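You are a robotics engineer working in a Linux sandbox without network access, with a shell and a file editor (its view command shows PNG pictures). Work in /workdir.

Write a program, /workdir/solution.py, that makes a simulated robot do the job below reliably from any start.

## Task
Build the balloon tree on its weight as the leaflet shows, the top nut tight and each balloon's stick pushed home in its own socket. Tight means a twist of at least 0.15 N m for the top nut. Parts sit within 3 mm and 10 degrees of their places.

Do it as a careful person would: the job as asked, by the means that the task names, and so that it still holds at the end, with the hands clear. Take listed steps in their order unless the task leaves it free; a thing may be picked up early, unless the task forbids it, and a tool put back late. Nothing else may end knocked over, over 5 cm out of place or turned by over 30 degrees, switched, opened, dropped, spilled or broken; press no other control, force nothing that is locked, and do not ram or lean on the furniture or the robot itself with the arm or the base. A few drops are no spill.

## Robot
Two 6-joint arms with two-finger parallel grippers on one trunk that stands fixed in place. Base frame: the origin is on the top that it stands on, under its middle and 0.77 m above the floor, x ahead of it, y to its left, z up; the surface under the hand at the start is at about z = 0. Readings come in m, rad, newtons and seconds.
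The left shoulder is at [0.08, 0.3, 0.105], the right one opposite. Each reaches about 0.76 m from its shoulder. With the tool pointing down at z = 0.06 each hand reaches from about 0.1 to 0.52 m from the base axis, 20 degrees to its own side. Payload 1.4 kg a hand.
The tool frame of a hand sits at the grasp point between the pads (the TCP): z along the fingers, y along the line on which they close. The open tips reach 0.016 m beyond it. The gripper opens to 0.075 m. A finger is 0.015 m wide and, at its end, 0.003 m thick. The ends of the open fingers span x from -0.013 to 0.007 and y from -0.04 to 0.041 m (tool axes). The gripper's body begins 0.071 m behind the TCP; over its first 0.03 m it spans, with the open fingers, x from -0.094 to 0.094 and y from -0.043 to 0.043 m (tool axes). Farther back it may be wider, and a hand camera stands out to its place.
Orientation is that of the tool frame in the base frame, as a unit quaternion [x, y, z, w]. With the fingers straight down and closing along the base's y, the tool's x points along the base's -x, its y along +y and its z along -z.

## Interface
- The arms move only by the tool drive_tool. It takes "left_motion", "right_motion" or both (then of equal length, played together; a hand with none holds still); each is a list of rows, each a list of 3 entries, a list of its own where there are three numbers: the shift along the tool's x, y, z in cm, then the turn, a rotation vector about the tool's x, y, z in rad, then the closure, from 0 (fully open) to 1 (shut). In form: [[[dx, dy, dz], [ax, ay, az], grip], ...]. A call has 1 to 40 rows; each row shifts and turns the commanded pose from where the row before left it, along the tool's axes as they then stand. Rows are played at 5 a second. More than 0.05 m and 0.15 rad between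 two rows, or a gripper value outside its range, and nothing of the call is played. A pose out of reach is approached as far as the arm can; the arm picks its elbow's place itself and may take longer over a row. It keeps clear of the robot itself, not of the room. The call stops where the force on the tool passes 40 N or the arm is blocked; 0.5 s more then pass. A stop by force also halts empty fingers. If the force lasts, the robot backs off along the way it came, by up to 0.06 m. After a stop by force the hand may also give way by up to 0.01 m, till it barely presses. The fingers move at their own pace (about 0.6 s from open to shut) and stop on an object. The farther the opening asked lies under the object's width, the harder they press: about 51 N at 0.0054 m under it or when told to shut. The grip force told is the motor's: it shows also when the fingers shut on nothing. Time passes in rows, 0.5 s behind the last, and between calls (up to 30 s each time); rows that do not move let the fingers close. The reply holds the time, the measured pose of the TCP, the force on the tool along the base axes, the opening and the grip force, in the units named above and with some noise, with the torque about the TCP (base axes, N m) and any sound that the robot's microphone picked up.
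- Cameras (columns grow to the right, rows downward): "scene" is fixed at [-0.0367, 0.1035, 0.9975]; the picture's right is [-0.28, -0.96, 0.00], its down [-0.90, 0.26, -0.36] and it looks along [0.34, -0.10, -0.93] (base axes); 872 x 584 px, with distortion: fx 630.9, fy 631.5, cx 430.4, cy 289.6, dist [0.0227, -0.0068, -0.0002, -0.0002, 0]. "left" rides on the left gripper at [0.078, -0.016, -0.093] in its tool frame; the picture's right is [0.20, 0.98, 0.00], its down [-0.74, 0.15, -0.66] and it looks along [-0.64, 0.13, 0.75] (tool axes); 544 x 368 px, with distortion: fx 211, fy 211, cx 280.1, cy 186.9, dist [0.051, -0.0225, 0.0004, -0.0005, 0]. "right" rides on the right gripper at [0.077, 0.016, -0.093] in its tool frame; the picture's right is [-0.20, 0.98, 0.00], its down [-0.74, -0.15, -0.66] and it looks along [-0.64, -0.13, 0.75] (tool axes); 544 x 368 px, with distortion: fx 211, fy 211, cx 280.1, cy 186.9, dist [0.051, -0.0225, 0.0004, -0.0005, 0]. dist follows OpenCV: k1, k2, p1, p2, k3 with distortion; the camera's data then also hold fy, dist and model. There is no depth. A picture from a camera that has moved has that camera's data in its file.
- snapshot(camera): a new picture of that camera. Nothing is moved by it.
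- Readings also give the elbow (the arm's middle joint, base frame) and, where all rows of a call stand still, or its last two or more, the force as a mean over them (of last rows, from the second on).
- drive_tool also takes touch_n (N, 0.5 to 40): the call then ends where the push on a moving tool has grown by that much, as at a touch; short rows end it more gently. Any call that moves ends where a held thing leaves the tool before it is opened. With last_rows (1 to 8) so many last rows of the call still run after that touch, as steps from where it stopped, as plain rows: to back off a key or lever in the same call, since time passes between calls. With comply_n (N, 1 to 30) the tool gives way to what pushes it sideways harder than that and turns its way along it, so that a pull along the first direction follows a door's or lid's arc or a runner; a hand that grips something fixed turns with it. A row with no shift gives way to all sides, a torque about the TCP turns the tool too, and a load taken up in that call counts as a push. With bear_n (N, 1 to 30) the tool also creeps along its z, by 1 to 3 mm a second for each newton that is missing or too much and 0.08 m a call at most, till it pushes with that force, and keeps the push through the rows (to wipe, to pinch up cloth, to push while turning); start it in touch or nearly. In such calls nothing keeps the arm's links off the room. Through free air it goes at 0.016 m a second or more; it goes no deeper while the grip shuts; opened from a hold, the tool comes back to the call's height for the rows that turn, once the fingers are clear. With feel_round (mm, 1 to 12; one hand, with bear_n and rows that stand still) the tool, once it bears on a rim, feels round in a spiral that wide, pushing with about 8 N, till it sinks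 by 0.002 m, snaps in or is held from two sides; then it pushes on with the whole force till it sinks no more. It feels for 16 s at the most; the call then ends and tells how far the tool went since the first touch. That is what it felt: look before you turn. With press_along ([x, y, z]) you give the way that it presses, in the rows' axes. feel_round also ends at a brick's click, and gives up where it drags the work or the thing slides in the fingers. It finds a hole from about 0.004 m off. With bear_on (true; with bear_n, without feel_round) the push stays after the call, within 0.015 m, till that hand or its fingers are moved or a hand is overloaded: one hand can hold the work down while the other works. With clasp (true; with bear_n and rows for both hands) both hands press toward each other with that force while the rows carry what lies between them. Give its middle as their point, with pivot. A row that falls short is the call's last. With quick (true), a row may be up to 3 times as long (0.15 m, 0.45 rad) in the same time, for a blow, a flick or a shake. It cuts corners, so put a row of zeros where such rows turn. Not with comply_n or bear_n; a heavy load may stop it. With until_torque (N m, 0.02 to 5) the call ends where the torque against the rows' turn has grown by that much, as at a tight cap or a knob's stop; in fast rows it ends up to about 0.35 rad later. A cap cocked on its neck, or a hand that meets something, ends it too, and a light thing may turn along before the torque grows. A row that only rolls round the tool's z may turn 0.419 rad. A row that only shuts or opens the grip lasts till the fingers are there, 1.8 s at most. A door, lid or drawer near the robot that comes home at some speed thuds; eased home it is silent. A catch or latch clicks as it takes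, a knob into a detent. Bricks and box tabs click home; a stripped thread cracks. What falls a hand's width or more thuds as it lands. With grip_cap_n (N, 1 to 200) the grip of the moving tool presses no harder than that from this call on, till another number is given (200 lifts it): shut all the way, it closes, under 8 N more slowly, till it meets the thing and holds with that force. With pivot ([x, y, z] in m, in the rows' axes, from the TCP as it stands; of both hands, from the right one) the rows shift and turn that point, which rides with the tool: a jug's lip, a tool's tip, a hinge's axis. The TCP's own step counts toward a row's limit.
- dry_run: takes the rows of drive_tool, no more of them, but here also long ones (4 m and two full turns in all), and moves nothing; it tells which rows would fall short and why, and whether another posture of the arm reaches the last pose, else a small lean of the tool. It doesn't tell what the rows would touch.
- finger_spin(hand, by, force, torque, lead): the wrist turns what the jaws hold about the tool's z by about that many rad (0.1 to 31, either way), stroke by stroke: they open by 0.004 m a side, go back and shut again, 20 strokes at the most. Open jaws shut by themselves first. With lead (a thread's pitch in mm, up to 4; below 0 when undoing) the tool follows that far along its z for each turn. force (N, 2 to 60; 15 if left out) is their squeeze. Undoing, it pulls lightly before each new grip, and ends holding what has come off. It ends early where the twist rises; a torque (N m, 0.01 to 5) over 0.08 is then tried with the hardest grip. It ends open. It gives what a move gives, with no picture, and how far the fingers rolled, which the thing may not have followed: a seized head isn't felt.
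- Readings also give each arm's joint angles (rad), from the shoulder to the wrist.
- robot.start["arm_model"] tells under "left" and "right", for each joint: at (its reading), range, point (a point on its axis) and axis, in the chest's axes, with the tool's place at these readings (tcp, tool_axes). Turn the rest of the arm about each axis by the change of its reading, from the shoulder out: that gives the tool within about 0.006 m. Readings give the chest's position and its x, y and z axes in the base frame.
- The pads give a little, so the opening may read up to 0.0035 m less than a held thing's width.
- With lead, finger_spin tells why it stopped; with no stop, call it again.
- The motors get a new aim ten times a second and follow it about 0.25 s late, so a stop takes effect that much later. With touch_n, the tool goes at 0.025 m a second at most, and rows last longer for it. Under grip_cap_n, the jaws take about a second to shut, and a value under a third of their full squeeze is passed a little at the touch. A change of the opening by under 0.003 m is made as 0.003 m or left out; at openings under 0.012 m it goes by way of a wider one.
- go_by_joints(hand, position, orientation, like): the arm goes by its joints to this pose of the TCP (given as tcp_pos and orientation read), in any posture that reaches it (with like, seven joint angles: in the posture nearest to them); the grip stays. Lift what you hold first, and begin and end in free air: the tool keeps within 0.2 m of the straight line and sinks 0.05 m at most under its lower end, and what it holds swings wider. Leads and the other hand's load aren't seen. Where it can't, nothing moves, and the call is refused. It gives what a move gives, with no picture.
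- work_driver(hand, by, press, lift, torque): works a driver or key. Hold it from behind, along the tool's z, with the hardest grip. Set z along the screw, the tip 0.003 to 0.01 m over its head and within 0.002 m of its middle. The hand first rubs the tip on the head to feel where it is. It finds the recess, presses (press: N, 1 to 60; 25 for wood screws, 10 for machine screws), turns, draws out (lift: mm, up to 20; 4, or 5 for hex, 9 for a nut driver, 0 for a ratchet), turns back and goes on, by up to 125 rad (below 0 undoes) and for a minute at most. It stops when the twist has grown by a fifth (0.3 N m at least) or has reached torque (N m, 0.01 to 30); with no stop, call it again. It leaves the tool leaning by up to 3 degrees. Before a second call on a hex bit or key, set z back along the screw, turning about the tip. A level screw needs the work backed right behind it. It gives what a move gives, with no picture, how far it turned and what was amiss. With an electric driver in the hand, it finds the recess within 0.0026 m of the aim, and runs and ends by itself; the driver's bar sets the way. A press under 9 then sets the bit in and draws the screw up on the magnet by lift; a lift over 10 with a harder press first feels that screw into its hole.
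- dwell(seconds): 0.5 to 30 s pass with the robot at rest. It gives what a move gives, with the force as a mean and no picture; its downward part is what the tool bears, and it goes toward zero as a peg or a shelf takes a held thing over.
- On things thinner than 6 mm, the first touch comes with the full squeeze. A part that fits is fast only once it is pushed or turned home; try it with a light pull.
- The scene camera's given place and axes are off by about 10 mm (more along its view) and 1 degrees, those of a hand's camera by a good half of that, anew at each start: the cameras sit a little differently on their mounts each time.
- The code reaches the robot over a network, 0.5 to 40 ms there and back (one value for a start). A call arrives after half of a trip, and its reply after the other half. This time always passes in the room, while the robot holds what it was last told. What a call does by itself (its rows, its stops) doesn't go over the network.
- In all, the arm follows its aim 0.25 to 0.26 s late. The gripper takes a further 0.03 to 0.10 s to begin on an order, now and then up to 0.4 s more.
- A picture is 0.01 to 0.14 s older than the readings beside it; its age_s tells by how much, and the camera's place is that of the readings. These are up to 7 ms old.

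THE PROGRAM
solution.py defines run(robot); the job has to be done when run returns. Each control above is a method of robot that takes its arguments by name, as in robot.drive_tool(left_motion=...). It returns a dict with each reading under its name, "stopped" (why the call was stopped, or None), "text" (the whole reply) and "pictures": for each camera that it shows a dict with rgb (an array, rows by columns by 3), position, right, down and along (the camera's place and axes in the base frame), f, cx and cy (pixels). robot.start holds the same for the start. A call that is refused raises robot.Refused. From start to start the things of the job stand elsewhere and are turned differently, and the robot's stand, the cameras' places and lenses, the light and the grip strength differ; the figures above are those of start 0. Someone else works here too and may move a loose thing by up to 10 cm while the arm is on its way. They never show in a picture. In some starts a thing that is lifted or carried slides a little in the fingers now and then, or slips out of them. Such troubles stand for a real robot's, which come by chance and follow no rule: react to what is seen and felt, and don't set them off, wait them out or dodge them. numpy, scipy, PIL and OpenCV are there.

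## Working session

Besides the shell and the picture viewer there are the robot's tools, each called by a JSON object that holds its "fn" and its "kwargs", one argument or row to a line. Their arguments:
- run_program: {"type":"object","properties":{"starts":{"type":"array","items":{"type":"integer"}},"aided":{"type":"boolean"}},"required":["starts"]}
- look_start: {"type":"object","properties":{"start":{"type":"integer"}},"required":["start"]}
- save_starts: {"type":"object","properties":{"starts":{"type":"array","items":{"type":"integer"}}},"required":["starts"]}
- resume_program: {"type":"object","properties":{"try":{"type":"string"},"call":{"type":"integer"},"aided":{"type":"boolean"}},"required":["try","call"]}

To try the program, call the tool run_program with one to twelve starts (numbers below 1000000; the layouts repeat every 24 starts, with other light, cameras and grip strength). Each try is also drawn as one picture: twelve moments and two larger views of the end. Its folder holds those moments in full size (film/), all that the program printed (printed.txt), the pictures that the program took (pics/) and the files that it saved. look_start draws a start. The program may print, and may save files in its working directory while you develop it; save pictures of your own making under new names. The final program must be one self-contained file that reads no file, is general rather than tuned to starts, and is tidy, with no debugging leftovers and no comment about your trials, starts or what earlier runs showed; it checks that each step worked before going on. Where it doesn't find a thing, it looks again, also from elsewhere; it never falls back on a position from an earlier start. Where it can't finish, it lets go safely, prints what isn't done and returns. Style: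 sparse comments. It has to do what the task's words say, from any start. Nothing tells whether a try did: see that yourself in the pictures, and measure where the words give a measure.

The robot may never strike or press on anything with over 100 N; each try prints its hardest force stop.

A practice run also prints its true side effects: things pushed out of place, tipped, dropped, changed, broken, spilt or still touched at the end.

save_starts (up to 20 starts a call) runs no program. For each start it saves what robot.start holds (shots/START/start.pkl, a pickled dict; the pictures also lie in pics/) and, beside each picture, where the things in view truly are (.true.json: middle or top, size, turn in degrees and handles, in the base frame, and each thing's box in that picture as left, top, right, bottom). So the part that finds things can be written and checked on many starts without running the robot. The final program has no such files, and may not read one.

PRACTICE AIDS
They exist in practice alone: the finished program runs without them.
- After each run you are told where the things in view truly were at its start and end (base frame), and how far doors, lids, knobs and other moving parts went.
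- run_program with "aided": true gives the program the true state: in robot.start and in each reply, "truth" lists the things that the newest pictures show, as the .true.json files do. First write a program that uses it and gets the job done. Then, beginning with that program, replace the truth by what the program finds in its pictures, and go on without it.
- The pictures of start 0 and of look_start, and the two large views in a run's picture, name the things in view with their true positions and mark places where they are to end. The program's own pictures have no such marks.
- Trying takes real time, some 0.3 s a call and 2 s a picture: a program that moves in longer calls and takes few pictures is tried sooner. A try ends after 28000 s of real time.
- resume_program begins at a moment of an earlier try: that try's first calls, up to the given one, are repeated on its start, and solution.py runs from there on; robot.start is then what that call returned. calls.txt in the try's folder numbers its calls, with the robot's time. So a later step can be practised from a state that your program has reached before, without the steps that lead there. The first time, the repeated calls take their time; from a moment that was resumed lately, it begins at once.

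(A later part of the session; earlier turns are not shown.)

```bash
cd /workdir; cat src/i_plan.py src/j_watch.py
```

```text
# ---------------------------------------------------------------- choosing grasps

def symmetries(kind, any_spin=False):
    n = 16 if any_spin else SHAPES[kind].fold or 24
    turns = pose(rz(np.arange(n) * 2 * PI / n))
    return np.concatenate([turns, turns @ pose(rx(PI))]) if kind == 'sleeve' else turns


class Grasp:
    """G is the tool's pose in the thing's frame; the pads meet the thing at the origin of its frame 'spot'."""

    def __init__(self, name, spot, width, merit, G, slack=0.016):
        self.name, self.spot, self.width, self.merit, self.G, self.slack = name, spot, width, merit, G, slack
        self.opening = width + slack

    def turned(self, S):
        return Grasp(self.name, S @ self.spot, self.width, self.merit, S @ self.G, self.slack)

    def widened(self, more):
        return Grasp(self.name, self.spot, self.width, self.merit, self.G, self.slack + more)


def pinches(name, width, merit, heights, azimuths=(0,), depths=(0.002, 0.009), at=np.eye(4)):
    """Grasps across the z axis of a frame, from all sides."""
    return [Grasp(name, spot, width, merit - 12 * depth, spot @ pose(ry(PI + pitch)) @ pose(None, [0.002, 0, -depth]))
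            for z in heights for azimuth in azimuths for spot in [at @ pose(rz(azimuth), [0, 0, z])]
            for pitch in np.arange(-15, 15) * PI / 15 for depth in depths]


def grasps(kind):
    shape = SHAPES[kind]
    if hasattr(shape, 'grasps'):
        return shape.grasps
    if kind in BALLOONS:
        found = [grasp.widened(0.006) for grasp in pinches('body', 0.032, 0.3, [BELLY[kind] - 0.002], depths=(0.003,))]
        found += pinches('stick', 0.006, 0, (0.032, 0.041), np.arange(8) * PI / 8, (0.005, 0.0115))
        found += pinches('stick', 0.006, -0.2, (0.012, 0.022), np.arange(-1, 2) * PI / 12, (0.0115,))
    elif kind in SOCKETS:
        found = pinches('socket', 0.0142, 0, [-0.0075], np.arange(4) * PI / 2, (0.004, 0.009), SOCKETS[kind][0])
        found += pinches('body', 0.028, 0.2, [0.01]) if kind == 'hub2' else []
        found += pinches('faces', HUB, -0.2, [0], (0, PI), (0.005, 0.01), pose(rx(PI / 2), [0, 0, HUB / 2]))
    elif kind == 'bow':
        found = pinches('dome', 0.039, 0, [0.008], np.arange(4) * PI / 8, (0.004, 0.01))
        found += pinches('peg', 0.006, -0.2, [-0.0075], np.arange(4) * PI / 8, (0.0105,))
    elif kind == 'weight':
        found = pinches('rod', 0.0098, 0, (0.07, 0.085, 0.1), np.arange(4) * PI / 2, (-0.003,))
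    else:
        width, length, off = (0.022, SLEEVE, 0.004) if kind == 'sleeve' else (0.0254, NUT, 0.009)
        found = pinches('body', width, 0, [0]) + pinches('body', width, -12 * off, (-off, off))
        found += [g for g in pinches('faces', length, -0.4, [0], (0, PI), (0.008,), pose(rx(PI / 2))) if g.G[1, 2] > 0.99]
    G, B = np.array([g.G for g in found]), np.array([tool_beads('left', g.width) for g in found])
    fits = clearance_of(apply(G, B[..., :3]), B[..., 3], [(shape, np.eye(4))], False) > -0.0015
    shape.grasps = [grasp for grasp, ok in zip(found, fits) if ok and open_round(shape, grasp.G, grasp.opening)]
    return shape.grasps


def open_round(shape, G, opening):
    """Whether the open hand gets to this pose in the shape's frame without touching it."""
    B, way = tool_beads('left', opening), np.array([backed(G, back) for back in (0, 0.012, 0.03)])
    return clearance_of(apply(way, B[:, :3]), B[:, 3], [(shape, np.eye(4))], False).min() > 0.002


def backed(T, distance):
    return T @ pose(None, [0, 0, -distance])


def raised(T, distance):
    return T @ pose(None, [0, 0, distance])


def ease_of(room, stages, leeway=0.0):
    """How comfortable runs of tool poses are, or -1; each stage is (poses, opening, clearance needed)."""
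    solved = [room.solve(Ts) for Ts, _, _ in stages]
    margin = np.min([m for _, m in solved], 0) - 0.1 + 20 * leeway
    steady = np.max([np.abs(q - solved[0][0]).max(-1) for q, _ in solved], 0) < 1.1
    spare = np.where((margin > 0) & steady, 0.008, -1)
    for (q, _), (_, gap, need) in zip(solved, stages):
        i = np.flatnonzero(spare > 0)
        spare[i] = np.minimum(spare[i], room.clearance(q[i], tool_beads(room.hand, gap)) - need + leeway)
    return np.where(spare > 0, np.sqrt(np.clip(margin, 0, 0.3)) + 4 * np.sqrt(np.abs(spare)), -1)


def rated(room, poses, candidates, stages, leeway=0.0, skew=0.0):
    """For each grasp that works at one of the thing's poses, turned by skew about the pads: (ease, the best such pose)."""
    out = {}
    for width in {grasp.width for grasp in candidates}:
        group = [grasp for grasp in candidates if grasp.width == width]
        pads = (poses[:, None] @ np.array([grasp.spot for grasp in group]))[..., :3, 3]
        T = pose(rz(skew), pads - pads @ rz(skew).T) @ poses[:, None]
        G = np.tile([grasp.G for grasp in group], (len(poses), 1, 1))
        ease = ease_of(room, stages(T.reshape(-1, 4, 4), G, group[0]), leeway).reshape(len(poses), -1)
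        out.update({g: (e.max() + g.merit, T[e.argmax(), k]) for k, (g, e) in enumerate(zip(group, ease.T)) if e.max() >= 0})
    return out


APPROACH, LIFT, HOVER = 0.045, 0.035, 0.012


def taking(T, G, grasp, graze=0.0):
    """The stages of picking a thing up; the fingertips may graze what it lies on."""
    tools = T @ G
    return [(shifted(tools, graze * EZ), grasp.opening, 0.0015), (backed(tools, APPROACH / 2), grasp.opening, 0.004),
            (backed(tools, APPROACH), grasp.opening, 0.006), (shifted(tools, LIFT * EZ), grasp.width, 0.003)]


def hand_room(hand, pairs):
    """For pairs of grasps, the first by this hand: how near the hands get while either comes or goes."""
    room = np.ones(len(pairs))
    for mover, order in ((hand, 1), (OTHER[hand], -1)):
        for widths in {(a.width, b.width) for a, b in pairs}:
            i = [k for k, (a, b) in enumerate(pairs) if (a.width, b.width) == widths and room[k] > 0]
            if i:
                moving, still = zip(*(pairs[k][::order] for k in i))
                T = inv(np.array([g.G for g in still])) @ np.array([g.G for g in moving])
                bodies = hand_bodies(np.eye(4), still[0].width)
                for gap, back in ((moving[0].width, 0), *((moving[0].opening, back) for back in (0, 0.012, 0.03))):
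                    B = tool_beads(mover, gap)
                    room[i] = np.minimum(room[i], clearance_of(apply(backed(T, back), B[:, :3]), B[:, 3], bodies, False))
    return room


class Place:
    """Where a part belongs in the weight's frame, and how far above that (along its z) it starts to go in."""

    def __init__(self, step, name, kind, T, depth, host=None, rest=0.0):
        self.step, self.name, self.kind, self.T, self.depth, self.host, self.rest = step, name, kind, T, depth, host, rest
        self.body = SHAPES[kind], T

    def putting(self, T, G, grasp):
        tools, free = raised(T, self.rest) @ G, grasp.width + 0.008
        return [(tools, free, 0.002), (raised(T, (self.rest + self.depth) / 2) @ G, grasp.width, 0.003),
                (raised(T, self.depth + HOVER) @ G, grasp.width, 0.006), (backed(tools, 0.03), free, 0.003)]

    def access(self, filled, n=70):
        """Some ways for a hand to put the part here when those places are filled: (grasp, pose) pairs."""
        bodies, found = [(SHAPES['weight'], np.eye(4))] + [place.body for place in filled], []
        pairs = [(grasp, self.T @ S) for grasp in grasps(self.kind) for S in symmetries(self.kind)]
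        for width in {grasp.width for grasp in grasps(self.kind)}:
            group = [pair for pair in pairs if pair[0].width == width]
            group = [group[k] for k in RNG.permutation(len(group))[:900]]
            T, G, fit = np.array([T for _, T in group]), np.array([g.G for g, _ in group]), np.arange(len(group))
            for tools, gap, need in self.putting(T, G, group[0][0]):
                B = tool_beads('left', gap)
                fit = fit[clearance_of(apply(tools[fit], B[:, :3]), B[:, 3], bodies) > need] if len(fit) else fit
            found += [group[k] for k in fit[:n]]
        return found


def leaflet_steps():
    """The places in the order of the leaflet; the weight's front is its -y side."""
    low, high, plug = DECK + SLEEVE, DECK + 2 * SLEEVE + HUB, 0.018

    def on_rod(step, name, kind, bottom, rest=0.0):
        T = pose(None, [0, 0, bottom - SHAPES[kind].corners[:, 2].min()])
        return Place(step, name, kind, T, ROD_TOP - bottom, rest=rest)

    def balloon(step, name, kind, host, k):
        mouth = host.T @ SOCKETS[host.kind][k]
        return Place(step, name, kind, raised(pose(swing(EZ, mouth[:3, 2]), mouth[:3, 3]), 0.0012 - plug), plug, host)

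    four, two = on_rod(3, 'four-socket hub', 'hub4', low), on_rod(5, 'two-socket hub', 'hub2', high)
    return [on_rod(2, 'lower sleeve', 'sleeve', DECK), Place(2, 'bow', 'bow', pose(None, BOW_HOLE), PEG), four,
            on_rod(4, 'upper sleeve', 'sleeve', low + HUB), two, on_rod(6, 'top nut', 'nut', high + HUB, 0.0072),
            Place(7, 'star', 'star', pose(None, [0, 0, high + HUB + NUT - plug]), plug),
            balloon(7, 'right purple heart', 'purple', two, 0), balloon(7, 'left purple heart', 'purple', two, 1),
            balloon(8, 'right teal balloon', 'teal', four, 0), balloon(8, 'left teal balloon', 'teal', four, 1),
            balloon(8, 'left pink heart', 'pink', four, 2), balloon(8, 'right pink heart', 'pink', four, 3)]


PLACES = leaflet_steps()
TOP_NUT = PLACES[5]


# ---------------------------------------------------------------- keeping track of things

SURVEY = np.array([[0.32, -0.25, 1.96, 1.33, 0.91, 1.94], [-0.84, -0.1, 1.82, 1.28, 0.76, 1.89], [0.39, -0.32, 1.73, 1.45, 1.61, 0.79],
                   [0.6, -0.02, 1.57, 1.16, 2.18, 1.93], [1.29, -0.39, 1.76, 1.45, 1.79, 0.88], HOME, [0.04, -0.53, 1.87, 1.32, 1.49, -1.4],
                   [0.65, -0.17, 1.85, 1.37, 2.21, -1.9], [1.26, -0.53, 2.15, 1.32, 2.35, -1.4], [-0.74, -0.21, 1.62, 1.43, 1.5, -1.79]])
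WEIGHT_ROOM = limb(drum(0.1, 0, 0.1, 0.13, 8))
ON_ROD = ('sleeve', 'hub4', 'hub2')
STAR = np.vstack([np.zeros(3), np.eye(3), -np.eye(3)])


def attitudes_of_tool(hand, toward, n):
    """Random turns of the tool, of the kind that the arm can take up near a point."""
    q = RNG.uniform([-0.6, 0, 0, 1.1, 0.35, -1.9], [0.6, 0, 0, 3.3, 2.8, 1.9], (n, 6))
    q[:, 0] += heading(apply(mirrored(hand, pose(None, -BASE)), toward) * [1, -1 if hand == 'left' else 1, 1])
    return fk(hand, q)[:, :3, :3]


def sharpness(eye, point, axis):
    """How well a picture from the eye pins the point down in each direction; a stick along the axis shows little along itself."""
    v = unit(point - eye)
    along = axis - (v @ axis)[..., None] * v
    blind = 0.95 * v[..., None] * v[..., None, :] + 0.75 * along[..., None] * along[..., None, :]
    return (np.eye(3) - blind) / np.maximum(norm(point - eye), 0.11)[..., None, None] ** 2


def seen_share(eye, point, bodies, size):
    P = point + 0.4 * size * STAR + size * unit(eye - point)
    hidden = np.zeros(len(P), bool)
    for shape, T in bodies:
        hidden |= shape.hides((eye - T[:3, 3]) @ T[:3, :3], (P - T[:3, 3]) @ T[:3, :3])
    return 1 - hidden.mean()


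class Watcher(Rig):
    """Finds the things, and checks on them."""

    def sweep(self, hand, postures):
        aims = [self.arms[hand].aim]
        for q in postures:
            aims += eased(hand, aims[-1], q)
        if self.play(hand, aims[1:] + aims[-1:])['stopped']:
            raise Setback('the %s arm was held up' % hand)

    def survey(self):
        for hand in HANDS:
            self.sweep(hand, [HOME, PARK])
        scene = self.snap('scene')
        for _ in range(3):
            shots = [scene]
            for hand in HANDS:
                for q in SURVEY:
                    self.sweep(hand, [q])
                    shots.append(self.snap(hand))
                self.sweep(hand, [PARK])
            scene = self.snap('scene')
            if not changed(shots[0], scene):
                break
        self.gains = read_table(self.world, shots)
        self.block, self.board, self.weight, self.leaflet = self.world.things
        for thing in self.world.things:
            thing.sure = True
        self.gather(shots)

    def parts(self, kinds=NEEDED):
        return [thing for thing in self.world.things if thing.kind in kinds]

    def tree(self):
        return [thing for thing in self.world.things if self.weight in (thing, thing.parent)]

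    def missing(self):
        return {kind: n - len(self.parts([kind])) for kind, n in NEEDED.items() if len(self.parts([kind])) < n}

    def gather(self, shots, wanted=None, **region):
        """Add those of the missing parts to the world that the shots show."""
        known, found = self.bodies(HANDS), []
        for kind, _, T, sigma in find_parts(wanted or self.missing(), shots, known, known[:2], **region):
            found.append(self.world.add(kind, T, np.zeros(6)))
            self.world.reset(found[-1], None, T, doubt(kind, T, sigma / 2))
            found[-1].sure = kind in BALLOONS and T[2, 2] > 0.95
        return found

    def lose(self, thing):
        self.world.things.remove(thing)

    def look(self, cameras, things=()):
        return self.heed(self.study([self.snap(camera) for camera in cameras], things))

    def heed(self, lost):
        for thing in lost:
            thing.sure = False
        if self.weight in lost:
            raise Setback('the weight is not where it was')
        return lost

    def study(self, shots, things):
        """Refine the estimate; gives the things that the shots don't show where they should be."""
        things = list(dict.fromkeys([*things, self.block, self.board, *self.tree()]))
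        memo, lost = self.world.memo(), []
        while True:
            things = [thing for thing in things if thing not in lost and thing.parent not in lost]
            edges = self.world.absorb(shots, things)
            for thing in things:
                own = [e for (_, key), e in edges.items() if key is thing]
                thing.seen, thing.agreement = sum(e.count for e in own), agreement(own)
            amiss = [t for t in things if t.seen > 25 and t.agreement < 0.2 * t.seen / (t.seen + 20)
                     and not (t.parent is self.weight and t.kind in ON_ROD)]
            if not amiss:
                return lost
            lost += amiss
            self.world.recall(memo)

    def eye(self, hand):
        return (self.tool(hand) @ self.world.mount[hand])[:3, 3]

    def vantage(self, hand, point, eyes=(), keep_off=(), facing=None, axis=np.zeros(3)):
        """A posture from which the hand's camera adds most to what the eyes see of the point, or None."""
        n, mount, here = 4000, self.world.mount[hand], self.posture(hand)
        room, bodies = self.room(hand, gap=NARROW), self.bodies((hand,))
        room.bodies += keep_off
        known = sum(sharpness(eye, point, axis) for eye in eyes) + np.eye(3)
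        size = 0.013 if axis.any() else 0.022

        def best(q):
            C = room.tool(q) @ mount
            x, y, z = apply(inv(C), point[None])[:, 0].T
            ok = (np.abs(x) < 0.75 * z) & (-y > 0.1 * z) & (-y < 0.6 * z) & (z > 0.1) & (room.margin(q) > 0.15) & (q[:, 0] < 1.9)
            ok[ok] = room.clearance(q[ok]) > 0.018
            q, places = q[ok], C[ok, :3, 3]
            blur = np.sum(np.linalg.inv(known + sharpness(places, point, axis)) * (np.eye(3) - 0.9 * np.outer(axis, axis)), (1, 2))
            cost = np.log(blur) + np.minimum(norm(q - here), 0.1) + 0.06 * norm(q - here)
            targets = np.broadcast_to(point, places.shape)
            if facing is not None:
                along = unit(places - point) @ facing
                cost = cost - 3 * np.log(np.minimum(np.abs(along) / norm(facing), 0.8) + 0.05)
                targets = point + np.sign(along)[:, None] * facing
            return q[sorted(np.argsort(cost)[:50], key=lambda i: cost[i] - 3 * seen_share(places[i], targets[i], bodies, size))[:6]]

        ray = unit(np.c_[RNG.uniform(-0.7, 0.7, n), RNG.uniform(-0.55, -0.15, n), np.ones(n)])
        spot = apply(mount, ray * RNG.uniform(0.13, 0.38, (n, 1)))
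        R = attitudes_of_tool(hand, point, n)
        q, margin = room.solve(pose(R, point - (R @ spot[..., None])[..., 0]))
        q = best(np.vstack([here, q[margin > 0.15]]))
        for spread in (0.15, 0.07):
            q = best(np.vstack([q, np.repeat(q, 60, 0) + RNG.normal(size=(60 * len(q), 6)) * spread * [0.5, 1, 1, 1, 1, 2]]))
        return q[0] if len(q) else None

    def observe(self, hand, point, *arguments, **options):
        """Bring the hand's camera to a vantage, if there is one that it can get to."""
        for _ in range(2):
            q = self.vantage(hand, point, *arguments, **options)
            if q is not None:
                if self.arms[hand].gap > NARROW + 0.004:
                    self.set_free_gap(hand, NARROW)
                route = self.way_to(hand, q, (0.02, 0.014))
                if route:
                    self.travel(hand, q, route)
                    return True
        return False

    def close_up(self, point, shots, facing=None):
        """One more shot of a point, by the nearer hand if it can."""
        for hand in HANDS[::1 if point[1] > 0 else -1]:
            if not self.held(hand) and self.observe(hand, point, [shot.C[:3, 3] for shot in shots], facing=facing):
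                return [self.snap(hand)]
        return []

    def examine(self, thing):
        """Look at a loose part from close by, and fit it afresh."""
        point, shots = apply(thing.T, heart_of(thing.kind)), []
        for _ in range(2):
            shots += self.close_up(point, shots)
        self.study(shots, [])
        self.lose(thing)
        found = self.gather(shots + [self.snap('scene')], {thing.kind: 1}, low=point[:2] - 0.12, high=point[:2] + 0.12)
        if not found:
            raise Setback('the %s is not where it was' % thing.kind)
        thing = found[0]
        self.study(shots, found)
        for _ in range(4 if thing.kind == 'nut' else 0):
            vote = socket_side(thing.T, shots, self.bodies((*HANDS, thing)))
            if vote < 0:
                self.world.reset(thing, None, thing.T @ pose(rx(PI)), self.world.cov[thing.at, thing.at].diagonal() * np.eye(6))
            if abs(vote) > 0.25:
                break
            shots = self.close_up(thing.T[:3, 3], shots, thing.T[:3, 2] * NUT / 2) + shots
            self.study(shots[:1], found)
        thing.sure = True

    def tour(self):
        """Shots of the whole table, taken with heed to what stands on it."""
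        shots = []
        for hand in HANDS:
            self.travel(hand, PARK)
        for hand in HANDS:
            for q in SURVEY:
                if self.room(hand).clearance(q)[0] > 0.03:
                    self.travel(hand, q)
                    shots.append(self.snap(hand))
            self.travel(hand, PARK)
        return shots + [self.snap('scene')]

    def locate(self, base):
        """Make sure of where the weight or a board stands; tells whether it has moved."""
        before = base.T
        riders = [t for t in self.parts() if t.parent is None and floor_height(apply(t.T, heart_of(t.kind)), [(base.shape, before)]) > 0]
        for attempt in range(3):
            shots = self.tour() if attempt == 2 else [self.snap(camera) for camera in ('scene', *HANDS)]
            if base in self.study(shots, []) or base.seen < 40:
                near = np.linspace(-0.12, 0.12, 9)
                T = find_standing(base.kind, shots, before[0, 3] + near, before[1, 3] + near, heading(before[:3, 0]) + 5 * near)[0]
                self.world.reset(base, None, T, np.diag(np.square([0.008, 0.008, 0, 0, 0, 0.06])))
                if base in self.study(shots, []) or base.agreement < 0.3:
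                    base.T = before
                    self.unknown = [(WEIGHT_ROOM, before)] * (base is self.weight)
                    for hand in HANDS:
                        self.travel(hand, PARK)
                    continue
            self.unknown, base.sure = [], True
            moved = differ(base.kind, before, base.T, 0.006, 0.05)
            for thing in riders if moved else []:
                T = base.T @ inv(before) @ thing.T
                self.world.reset(thing, None, T, doubt(thing.kind, T, SEATED / 2))
            return moved
        raise Setback('the %s cannot be found' % base.kind)

    def take_stock(self):
        """Check on all loose parts, and look for the missing ones."""
        shots = self.tour()
        for thing in self.study(shots, [thing for thing in self.parts() if thing.parent is None]):
            if thing.kind in NEEDED and thing.parent is None:
                self.lose(thing)
        self.gather(shots)
```

```bash
cd /workdir; cat src/k_job.py src/l_plan.py
```

```text
# ---------------------------------------------------------------- handling things

TIP = np.array([0.001, 0, 0.016])
GRIPPED = np.array([0.0015, 0.0005, 0.0015, 0.03, 0.07, 0.04])
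SLIDE = np.array([0.001, 0.0003, 0.001, 0.015, 0.04, 0.02])
NUDGED = np.diag(np.square([0.001, 0.001, 0, 0, 0, 0.012]))


def in_hand_doubt(T, sigma):
    """Covariance of a held thing's pose, from spreads along the tool's axes about the TCP."""
    A = adjoint(inv(T))
    return A @ np.diag(np.square(sigma)) @ A.T


def midway_poses(hand, n=7000):
    """Poses that the tool can take up between the arms."""
    spots = RNG.uniform([0.2, -0.32, 0.08], [0.48, 0.32, 0.34], (n, 3))
    tools = pose(attitudes_of_tool(hand, spots.mean(0), n), spots)
    q, within = ik(hand, tools)
    return tools[within & (posture_margin(q) > 0.15)]


MIDWAY = {hand: midway_poses(hand) for hand in HANDS}


class Handler(Watcher):
    """Takes things, carries them and lets them go."""

    def take_options(self, hand, thing, leeway, extra=()):
        """Rated grasps, each with the pose to take the thing at. A balloon may be taken askew: the closing fingers turn it."""
        room, at, found = self.room(hand, (OTHER[hand], thing), laden=False), self.where(thing), {}
        room.bodies += extra
        for skew in (0, 0.2, -0.2, 0.4, -0.4)[:5 if thing.kind in BALLOONS else 1]:
            candidates = grasps(thing.kind) if skew or not leeway else [grasp.widened(-4 * leeway) for grasp in grasps(thing.kind)]
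            options = rated(room, at @ symmetries(thing.kind), candidates, partial(taking, graze=2 * leeway), leeway, skew)
            for grasp, (ease, T) in options.items():
                if ease - abs(skew) > found.get(grasp, [-9])[0] and (not skew or open_round(thing.shape, inv(at) @ T @ grasp.G, grasp.opening)):
                    found[grasp] = ease - abs(skew), T
        return found

    def reach(self, hand, T):
        self.travel(hand, self.room(hand).solve(T)[0])

    def grip(self, hand, thing, grasp, S, cameras, squeeze=200):
        """From in front of the thing: look, go in and shut the fingers. S is the symmetry under which the grasp is meant."""
        for back in (APPROACH / 2, 0):
            if thing in self.look(cameras, [thing]):
                raise Setback('the %s is not where it was' % thing.kind)
            self.glide(hand, backed(self.where(thing) @ S @ grasp.G, back))
        self.servo(hand, self.where(thing) @ S @ grasp.G, within=0.0012, lever=0.035, tries=2)
        meant = max(symmetries(thing.kind), key=lambda X: np.sum(X * S))
        skew = norm(rlog(meant[:3, :3].T @ S[:3, :3]))
        if not -0.0045 < self.set_gap(hand, 0, grip_cap_n=squeeze) - grasp.width < 0.004 + 0.015 * skew:
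            thing.sure = False
            self.set_gap(hand, grasp.opening, grip_cap_n=200)
            self.retreat(hand, APPROACH / 2)
            raise Setback('the fingers did not shut on the %s' % thing.kind)
        T = inv(self.tool(hand)) @ self.where(thing)
        spot = T @ meant @ grasp.spot
        axis = spot[:3, 2] * [1, 0, 1]
        side = np.sign(spot[1, 1]) * EY if thing.shape.fold and grasp.name in ('body', 'rod', 'faces') else spot[:3, 1]
        T = pose(frame(axis, np.cross(side, axis)), spot[:3, 3] * [1, 0, 1]) @ inv(spot) @ T
        if thing.kind == 'sleeve' and T[2, 2] > 0:
            T = T @ pose(rx(PI))
        self.world.reset(thing, hand, T, in_hand_doubt(T, GRIPPED) + np.diag([0, 0, 0, 0, 0, (0.6 * skew) ** 2]))

    def take(self, hand, thing, grasp, T, squeeze=200):
        S = inv(self.where(thing)) @ T
        self.make_room(hand, [tool for tool, _, _ in taking(T, grasp.G, grasp)])
        self.set_free_gap(hand, grasp.opening)
        self.reach(hand, backed(T @ grasp.G, APPROACH))
        self.grip(hand, thing, grasp, S, [hand], squeeze)

    def fetch(self, hand, thing, grasp, T):
        """Pick a part up. A peg is drawn from its hole with a light grip: cocked, it would take the board along."""
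        foot = apply(T, [0, 0, thing.shape.corners[:, 2].min()])
        slab = next((slab for slab in (self.block, self.board) if floor_height(foot, [(slab.shape, slab.T)]) > 0), None)
        stuck_in = slab and foot[2] < slab.shape.corners[:, 2].max() - 0.008 and T[2, 2] > 0.95
        self.take(hand, thing, grasp, T, 6 if stuck_in else 200)
        start = self.tool(hand)
        risen = self.draw_out(hand, apply(inv(start), foot), slab.shape.corners[:, 2].max() - foot[2]) if stuck_in else True
        try:
            if risen:
                self.glide(hand, shifted(start, LIFT * EZ), 0.005)
                self.set_gap(hand, 0, grip_cap_n=200)
                if slab:
                    self.world.loosen(slab, 4 * NUDGED)
                self.check_load(hand, [hand])
        finally:
            weighed_down = self.arms[hand].gap > 0.002 and (self.tool(hand) - start)[2, 3] < LIFT - 0.01
            if not risen or stuck_in and weighed_down and (slab.seen < 20 or slab.agreement < 0.3):
                self.glide(hand, start, 0.004)
                self.release(hand, grasp.opening)
                self.retreat(hand)
                self.world.loosen(slab, 9 * NUDGED)
                thing.sure = slab.sure = False
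                raise Setback('the %s is jammed in the %s' % (thing.kind, slab.kind))

    def draw_out(self, hand, foot, depth):
        """Raise the tool in short steps that keep a point of it upright over a hole; true if it gets above the hole's depth."""
        start = self.tool(hand)
        for _ in range(9):
            risen = (apply(self.tool(hand), foot) - apply(start, foot))[2]
            if risen > depth - 0.005:
                return True
            self.servo(hand, shifted(start, (risen + 0.005) * EZ), foot, EZ, 0, 0.04, 1, 1)
        return False

    def check_load(self, hand, cameras, shots=()):
        """See how the thing lies in the fingers now."""
        thing = self.held(hand)
        if self.arms[hand].gap > 0.002:
            shots, before, fits = [*shots, *map(self.snap, cameras)], self.world.memo(), []
            for scale in (1, 5):
                self.world.recall(before)
                self.world.loosen(thing, in_hand_doubt(thing.T, scale * SLIDE))
                lost = self.study(shots, [thing])
                fits.append((thing.agreement - 0.01 * scale, lost, self.world.memo()))
                if thing.agreement > 0.35 or thing.seen < 25:
                    break
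            _, lost, memo = max(fits, key=lambda fit: fit[0])
            self.world.recall(memo)
            if thing not in self.heed(lost):
                return
        thing.sure = False
        raise Setback('the %s is not in the fingers as it was' % thing.kind)

    def release(self, hand, gap, parent=None):
        self.play(hand, [self.arms[hand].q])
        self.world.attach(self.held(hand), parent, self.stances())
        self.set_gap(hand, gap)

    def retreat(self, hand, distance=APPROACH):
        room, T = self.room(hand), self.tool(hand)
        ends = [backed(T, distance * share) for share in (1, 0.66, 0.4)]
        self.glide(hand, next((end for end in ends if room.solve(end)[1] > 0.02), ends[-1]))

    def holding(self, hand):
        """The grasp that the hand truly has."""
        return Grasp('held', np.eye(4), round(self.arms[hand].gap + 0.001, 4), 0, inv(self.held(hand).T))

    def matches(self, thing, giver, firsts, seconds):
        """Yields pairs of rated grasps, the first by the giver, that fit on the thing together, with poses in which both arms reach."""
        turns, room = symmetries(thing.kind), self.room(OTHER[giver])
        pairs = [(a, b, S) for a in firsts for b in seconds for S in turns[::max(len(turns) // 8, 1)]]
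        worth = np.array([firsts[a] + seconds[b] for a, b, _ in pairs])
        some = np.argsort(-worth - 1.5 * RNG.random(len(pairs)))[:1000]
        pairs = [(a, b.turned(S)) for a, b, S in (pairs[k] for k in some)]
        apart = hand_room(giver, pairs)
        for k in np.argsort(-worth[some] - 30 * np.minimum(apart, 0.012) - 0.2 * RNG.random(len(some))):
            if apart[k] > 0.004:
                T = MIDWAY[giver] @ inv(pairs[k][0].G)
                T = T[room.solve(T @ pairs[k][1].G)[1] > 0.15]
                if len(T):
                    yield *pairs[k], T

    def meeting(self, thing, giver, first, second, T):
        """The best of these poses of the thing for passing it from the giver's grasp to the other hand's, or None."""
        holds = {giver: first, OTHER[giver]: second}
        rooms = {hand: self.room(hand, (*HANDS, thing), g.opening, False) for hand, g in holds.items()}
        T, B = T[:250], shape_beads(thing.shape)
        ease = np.min([ease_of(rooms[hand], [(backed(T @ g.G, back), g.opening, 0.015) for back in (0, APPROACH)])
                       for hand, g in holds.items()], 0)
        ease[clearance_of(apply(T, B[:, :3]), B[:, 3], rooms[giver].bodies) < 0.025] = -1
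        order = np.flatnonzero(ease > 0)
        for k in order[np.argsort(apply(T[order], heart_of(thing.kind)[None])[:, 0, 2] - ease[order])][:12]:
            at, off = ({hand: rooms[hand].solve(backed(T[k] @ g.G, back))[0] for hand, g in holds.items()} for back in (0, APPROACH))
            if min(rooms[hand].apart(mine[hand], rooms[OTHER[hand]], theirs[OTHER[hand]])
                   for hand in HANDS for mine, theirs in ((at, at), (at, off), (off, at))) > 0.03:
                return T[k]
        return None

    def hand_over(self, giver, grasp, T):
        thing, taker, opening = self.held(giver), OTHER[giver], self.holding(giver).opening
        self.make_room(giver, [T @ inv(thing.T)])
        self.reach(giver, T @ inv(thing.T))
        self.check_load(giver, [giver])
        self.set_free_gap(taker, grasp.opening)
        self.reach(taker, backed(self.where(thing) @ grasp.G, APPROACH))
        self.check_load(giver, HANDS)
        self.grip(taker, thing, grasp, np.eye(4), HANDS)
        self.set_gap(giver, opening)
        self.retreat(giver)
        self.check_load(taker, HANDS)

    def set_down(self, hand, keep_off=()):
        """Lay what the hand holds on a free part of the table, as low as it goes."""
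        thing, n = self.held(hand), 3000
        room = self.room(hand, (OTHER[hand],))
        spots = RNG.uniform([0.12, 0, 0], [0.48, 0.52, 0], (n, 3)) * [1, 1 if hand == 'left' else -1, 1]
        tools = pose(attitudes_of_tool(hand, [0.35, 0.3 if hand == 'left' else -0.3, 0], n), spots)
        B = np.vstack([room.beads, tool_beads(hand, self.holding(hand).opening)])
        tools[:, 2, 3] = 0.002 - (apply(tools, B[:, :3])[..., 2] - B[:, 3]).min(1)
        tools = tools[np.all([room.solve(T)[1] > 0.1 for T in (tools, shifted(tools, LIFT * EZ), backed(tools, APPROACH))], 0)]
        heights = apply(tools @ thing.T, heart_of(thing.kind)[None])[:, 0, 2]
        for T in tools[np.argsort(heights)]:
            P = apply(T @ thing.T, shape_beads(thing.shape)[:, :3])
            if (clearance_of(P, 0, room.bodies + list(keep_off), False) > 0.035
                    and room.clearance(room.solve(shifted(T, 0.02 * EZ))[0])[0] > 0.02):
                self.make_room(hand, [T])
                self.reach(hand, shifted(T, LIFT * EZ))
                self.glide(hand, T, 0.004)
                self.release(hand, self.holding(hand).opening)
                self.retreat(hand)
                thing.sure = False
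                return
        raise Setback('there is no room to lay the %s down' % thing.kind)

    def brace_poses(self, hand, point, keep_off):
        """Poses, in the weight's frame, in which the shut fingertips stand on its deck; best first."""
        n, W = 12000, self.weight.T
        R = attitudes_of_tool(hand, W[:3, 3], n)
        R = R[R[:, 2, 2] < -0.5]
        spots = apply(W, np.c_[RNG.uniform(-1, 1, (len(R), 2)) * [0.056, 0.061], np.full(len(R), DECK)])
        tools = pose(R, spots - R @ TIP)[norm(spots - W[:3, 3]) > 0.055]
        room = self.room(hand, (OTHER[hand],), gap=0)
        room.bodies += keep_off
        ease = ease_of(room, [(shifted(tools, 0.012 * EZ), 0, 0.006), (shifted(backed(tools, 0.03), 0.012 * EZ), 0, 0.01)])
        x, y, z = apply(inv(tools @ self.world.mount[hand]), point[None])[:, 0].T
        worth = ease + 0.1 * ((np.abs(x) < z) & (y > -0.75 * z) & (y < 0.2 * z)) - 0.4 * tools[:, 2, 2]
        order = np.flatnonzero(ease > 0)
        return inv(W) @ tools[order[np.argsort(-worth[order])]]

    def brace(self, hand, G, force):
        """Hold the weight down with the fingertips."""
        self.set_free_gap(hand, 0.003)
        self.reach(hand, shifted(backed(self.weight.T @ G, 0.03), 0.012 * EZ))
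        self.look([hand])
        self.glide(hand, shifted(self.weight.T @ G, 0.012 * EZ))
        self.glide(hand, self.weight.T @ G, 0.003)
        self.lean(hand, -force * EZ)

    def lean(self, hand, force):
        """Build up a force at the tool, from where it stands."""
        arm = self.arms[hand]
        effort = force @ jacobian(hand, self.posture(hand))[:3]
        goal = arm.q + effort * (1 / STIFFNESS + np.r_[0, FLEX])
        return self.play(hand, np.linspace(arm.aim, goal, 2 + int(np.abs(goal - arm.aim).max() / 0.03))[1:])


# ---------------------------------------------------------------- deciding what to do next

NUT_GRIP = 0.145
EFFORTS = (False, 0, 14), (False, 0.001, 40), (True, 0, 14), (True, 0.002, 40)


def eases(options):
    return {grasp: ease for grasp, (ease, _) in options.items()}


def over_nut(hand, W, rolls, tilt=0.0):
    """Tool poses that hold the nut from above, rolled clockwise by these angles."""
    spot = apply(W, [[0, 0, NUT_GRIP]])
    outward = heading(spot - BASE * [1, -1 if hand == 'left' else 1, 1])
    return pose(rz(outward) @ ry(PI - tilt) @ rz(rolls), spot)


def footprint_room(Ws, bodies):
    edge = np.linspace(-1, 1, 9)
    P = np.vstack([brick(0.065 * xs, 0.07 * ys, (0.008, 0.03)) for xs, ys in ((edge, edge[::8]), (edge[::8], edge), (edge[2::4], edge[2::4]))])
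    return clearance_of(apply(Ws, P), 0, bodies, False)


def tree_bodies(W, filled):
    return [(SHAPES['weight'], W)] + [(shape, W @ T) for shape, T in (place.body for place in filled)]


class Planner(Handler):

    def __init__(self, robot):
        super().__init__(robot)
        self.placed, self.crowding, self.proven = {}, {}, {}
        self.any_spin, self.leeway, self.tries = EFFORTS[0]

    def open_places(self):
        """The places of the first step of the leaflet that isn't done."""
        rest = [place for place in PLACES if place not in self.placed]
        return [place for place in rest if place.step == rest[0].step]

    def site(self, place):
        """Where a place truly is."""
        if place.host in self.placed:
            return self.where(self.placed[place.host]) @ inv(place.host.T) @ place.T
        return self.weight.T @ place.T

    def put_options(self, hand, place, candidates, but=(), leeway=0.0, filled=()):
        room = self.room(hand, (OTHER[hand], *but), laden=False)
        room.bodies += [(SHAPES[other.kind], self.site(other)) for other in filled]
        poses = self.site(place) @ symmetries(place.kind, self.any_spin and place.kind in SUNK)
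        leeway += self.leeway
        if place.kind in BALLOONS:
            others = [(t.shape, self.where(t)) for t in self.parts(BALLOONS) if t not in but and t.parent not in HANDS] + FIXTURES
            P = shape_beads(SHAPES[place.kind])[:, :3]
            poses = poses[np.all([clearance_of(apply(raised(poses, up), P), 0, others) > need - leeway
                                  for up, need in ((0, 0.001), (place.depth + HOVER, 0.006))], 0)]
        return rated(room, poses, candidates, place.putting, leeway) if len(poses) and candidates else {}

    def passing(self, thing, giver, firsts, lasts, tries):
        """A handover from one of the giver's rated grasps to one of the other hand's: (first, second, pose), or None."""
        for first, second, Ts in islice(self.matches(thing, giver, firsts, lasts), tries):
            T = self.meeting(thing, giver, first, second, Ts)
            if T is not None:
                return first, second, T
        return None

    def passing_back(self, thing, giver, firsts, lasts, tries):
        """The first of two handovers that lead to another of the giver's own grasps."""
        between = {**{grasp: grasp.merit for grasp in grasps(thing.kind)}, **self.proven.get(thing.kind, {})}
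        for first, second, Ts in islice(self.matches(thing, giver, firsts, between), 4 * tries):
            if self.passing(thing, OTHER[giver], {second: 0}, lasts, 2):
                T = self.meeting(thing, giver, first, second, Ts)
                if T is not None:
                    self.proven.setdefault(thing.kind, {})[second] = 1
                    return first, second, T
        return None

    def way(self, place, thing, starts, hops, ends):
        """How to get to the place from one of each hand's rated grasps by so many handovers: (worth, hand, grasp, handover)."""
        if hops == 0:
            leeway = 0.003 if thing.parent else 0
            return [(starts[hand][grasp] + ease, hand, grasp, None) for hand in starts
                    for grasp, ease in eases(self.put_options(hand, place, list(starts[hand]), (thing,), leeway)).items()]
        if hops == 1:
            ends[place, thing] = {hand: eases(self.put_options(hand, place, grasps(thing.kind), (thing,))) for hand in HANDS}
        found = {}
        for hand in starts:
            lasts = ends[place, thing][OTHER[hand] if hops == 1 else hand]
            found[hand] = lasts and (self.passing if hops == 1 else self.passing_back)(thing, hand, starts[hand], lasts, self.tries)
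        return [(starts[hand][plan[0]], hand, plan[0], plan[1:]) for hand, plan in found.items() if plan]

    def by_urgency(self, places):
        """The places in groups; those that their neighbours would close in come first."""
        if len(places) < 2 or places[0].kind not in BALLOONS:
            return [places]
        key = tuple(places)
        if key not in self.crowding:
            loose = [thing for thing in self.parts({place.kind for place in places}) if thing.parent is not self.weight]
            self.crowding = {key: {place: sum(max(ease - grasp.merit, 0) for hand in HANDS for grasp, ease in eases(self.put_options(
                hand, place, grasps(place.kind), loose, filled=[other for other in places if other is not place])).items())
                for place in places}}
        room = self.crowding[key]
        return [[place] for place in sorted(places, key=room.get) if room[place] < 2.5] + [[place for place in places if room[place] >= 2.5]]

    def choose(self, places, things, efforts):
        """The next thing to move: (place, thing, hand, grasp, pose to take it at, handover), or None."""
        self.any_spin, self.leeway, self.tries = EFFORTS[0]
        groups = self.by_urgency(places)
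        for self.any_spin, self.leeway, self.tries in efforts:
            options = {thing: {thing.parent: {self.holding(thing.parent): (0, None)}} if thing.parent else
                       {hand: self.take_options(hand, thing, self.leeway) for hand in HANDS} for thing in things}
            starts = {thing: {hand: eases(own) for hand, own in options[thing].items() if own} for thing in things}
            for group in groups:
                ends = {}
                for hops in range(3):
                    plans = [(*plan, place, thing) for place in group for thing in things if thing.kind == place.kind and starts[thing]
                             for plan in self.way(place, thing, starts[thing], hops, ends)]
                    if plans:
                        _, hand, grasp, handover, place, thing = max(plans, key=lambda plan: plan[0])
                        return place, thing, hand, grasp, options[thing][hand][grasp][1], handover
        return None

    def in_the_way(self, places, things):
        """A loose part that keeps the hands from the things, and how to take it: (part, hand, grasp, pose), or None."""
        middles = np.array([apply(self.where(thing), thing.shape.middle) for thing in things])
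        near = sorted((t for t in self.parts() if t.parent is None and t not in things),
                      key=lambda t: norm(apply(t.T, t.shape.middle) - middles).min())[:5]
        for self.ignored in [[t] for t in near] + [near[:n] for n in range(2, len(near) + 1)]:
            helps, parts, self.ignored = self.choose(places, things, EFFORTS[1:2]), self.ignored, []
            found = helps and self.any_take(parts[::-1], 0.001)
            if found:
                return found
        return None

    def any_take(self, parts, leeway):
        """The first of the parts that a hand can take, and how, or None."""
        for part in parts:
            options = [(ease - abs(grasp.G[2, 2]), hand, grasp, T) for hand in HANDS
                       for grasp, (ease, T) in self.take_options(hand, part, leeway).items()]
            if options:
                return part, *max(options, key=lambda option: option[0])[1:]
        return None

    def putting_ease(self, place, filled, pairs, W):
        """How well a hand gets to the place, by one of these ways, if the weight stands at W."""
        gone = self.parts({other.kind for other in PLACES if other.step <= place.step})
        bodies, found = tree_bodies(W, filled) + self.bodies((*HANDS, *self.tree(), *gone)), [0, 0]
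        for width in {grasp.width for grasp, _ in pairs}:
            group = [pair for pair in pairs if pair[0].width == width]
            stages = place.putting(W @ np.array([T for _, T in group]), np.array([grasp.G for grasp, _ in group]), group[0][0])
            for hand in HANDS:
                found += list(ease_of(Room(hand, self.world, bodies, WIDE), stages))
        return np.mean(sorted(found)[-2:])

    def taking_ease(self, thing, W):
        """How well a hand gets to a loose part when its turn comes, if the weight stands at W."""
        step = max(place.step for place in PLACES if place.kind == thing.kind)
        tree = tree_bodies(W, [place for place in PLACES if place.step < step + (thing.kind in BALLOONS)])
        self.ignored = self.tree() + self.parts()
        options = [ease for hand in HANDS for ease in eases(self.take_options(hand, thing, 0.001, tree)).values()]
        self.ignored = []
        return min(len(options), 8) / 8

    def best_stand(self):
        """Where the weight should stand so that the arms reach all places, and all loose parts."""
        W = self.weight.T
        grid = brick(np.arange(0.18, 0.33, 0.02), np.arange(-0.1, 0.11, 0.02), np.arange(24) * PI / 12)
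        around = self.bodies((*HANDS, *self.tree()))
        Ws = pose(rz(grid[:, 2]), grid * [1, 1, 0])
        Ws = np.concatenate([[W], Ws[footprint_room(Ws, around + FIXTURES) > 0.012]])
        rooms = {hand: Room(hand, self.world, [], WIDE) for hand in HANDS}
        nut = np.max([rooms[hand].solve(over_nut(hand, Ws, np.array([-1.5, 0, 1.5])))[1].min(1) for hand in HANDS], 0)
        turn = np.abs(wrap(heading(Ws[:, :3, 0]) - heading(W[:3, 0])))
        worth = 4 * np.minimum(nut - 0.06, 0) - 0.06 * turn - 0.2 * norm(Ws[:, :3, 3] - W[:3, 3])
        near = [t for t in self.parts() if t.parent is None and t.T[2, 2] < 0.95 and abs(t.T[1, 3]) < 0.25]
        rough, cases = worth.copy(), []
        for thing in near:
            rough -= 4 * np.maximum(0.2 - norm(Ws[:, :2, 3] - thing.T[:2, 3]), 0)
        for k, place in enumerate(PLACES[::-1]):
            earlier = [other for other in PLACES if other.step < place.step]
            mates = [other for other in PLACES if other.step == place.step and other is not place]
            variants = ((earlier + mates, 0), (earlier, 0.5))[:1 + (place.step > 6)]
            cases.append([(place, filled, place.access(filled), toll) for filled, toll in variants])
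            alive, gain = np.argsort(-rough)[:max(900 >> k // 2, 120)], -1
            for _, _, pairs, toll in filter(lambda case: case[2], cases[-1]):
                tools = np.array([[raised(T, up) @ grasp.G for up in (0, place.depth + HOVER)] for grasp, T in pairs])
                margins = np.hstack([room.solve(Ws[alive, None, None] @ tools)[1].min(2) for room in rooms.values()])
                gain = np.maximum(gain, np.clip(np.sort(margins, 1)[:, -4:].mean(1) - 0.1, -0.2, 0.2) * (1 - toll) - 0.05 * toll)
            rough[np.setdiff1d(np.arange(len(Ws)), alive)] = -99
            rough[alive] += gain + 3 * np.minimum(gain - 0.05, 0)
        best = []
        for k in [0, *np.argsort(-rough)[:120]]:
            room = footprint_room(np.array([blend(W, Ws[k], s) for s in np.linspace(0, 1, 12)]), around)
            fresh = all(differ('weight', Ws[k], Ws[other], 0.025, 0.3) for _, other, _ in best)
            if len(best) < 12 and fresh and room.min() > min(room[0] - 0.002, 0.008):
                each = [max(self.putting_ease(*case[:3], Ws[k]) * (1 - case[3]) for case in variants) for variants in cases]
                takes = sum(0.5 * np.sqrt(self.taking_ease(thing, Ws[k])) for thing in near)
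                best.append((worth[k] + min(each) + np.mean(each) + takes + 0.05 * (k == 0), k, each))
        self.debug = best, Ws, nut
        return Ws[max(best)[1]]
```

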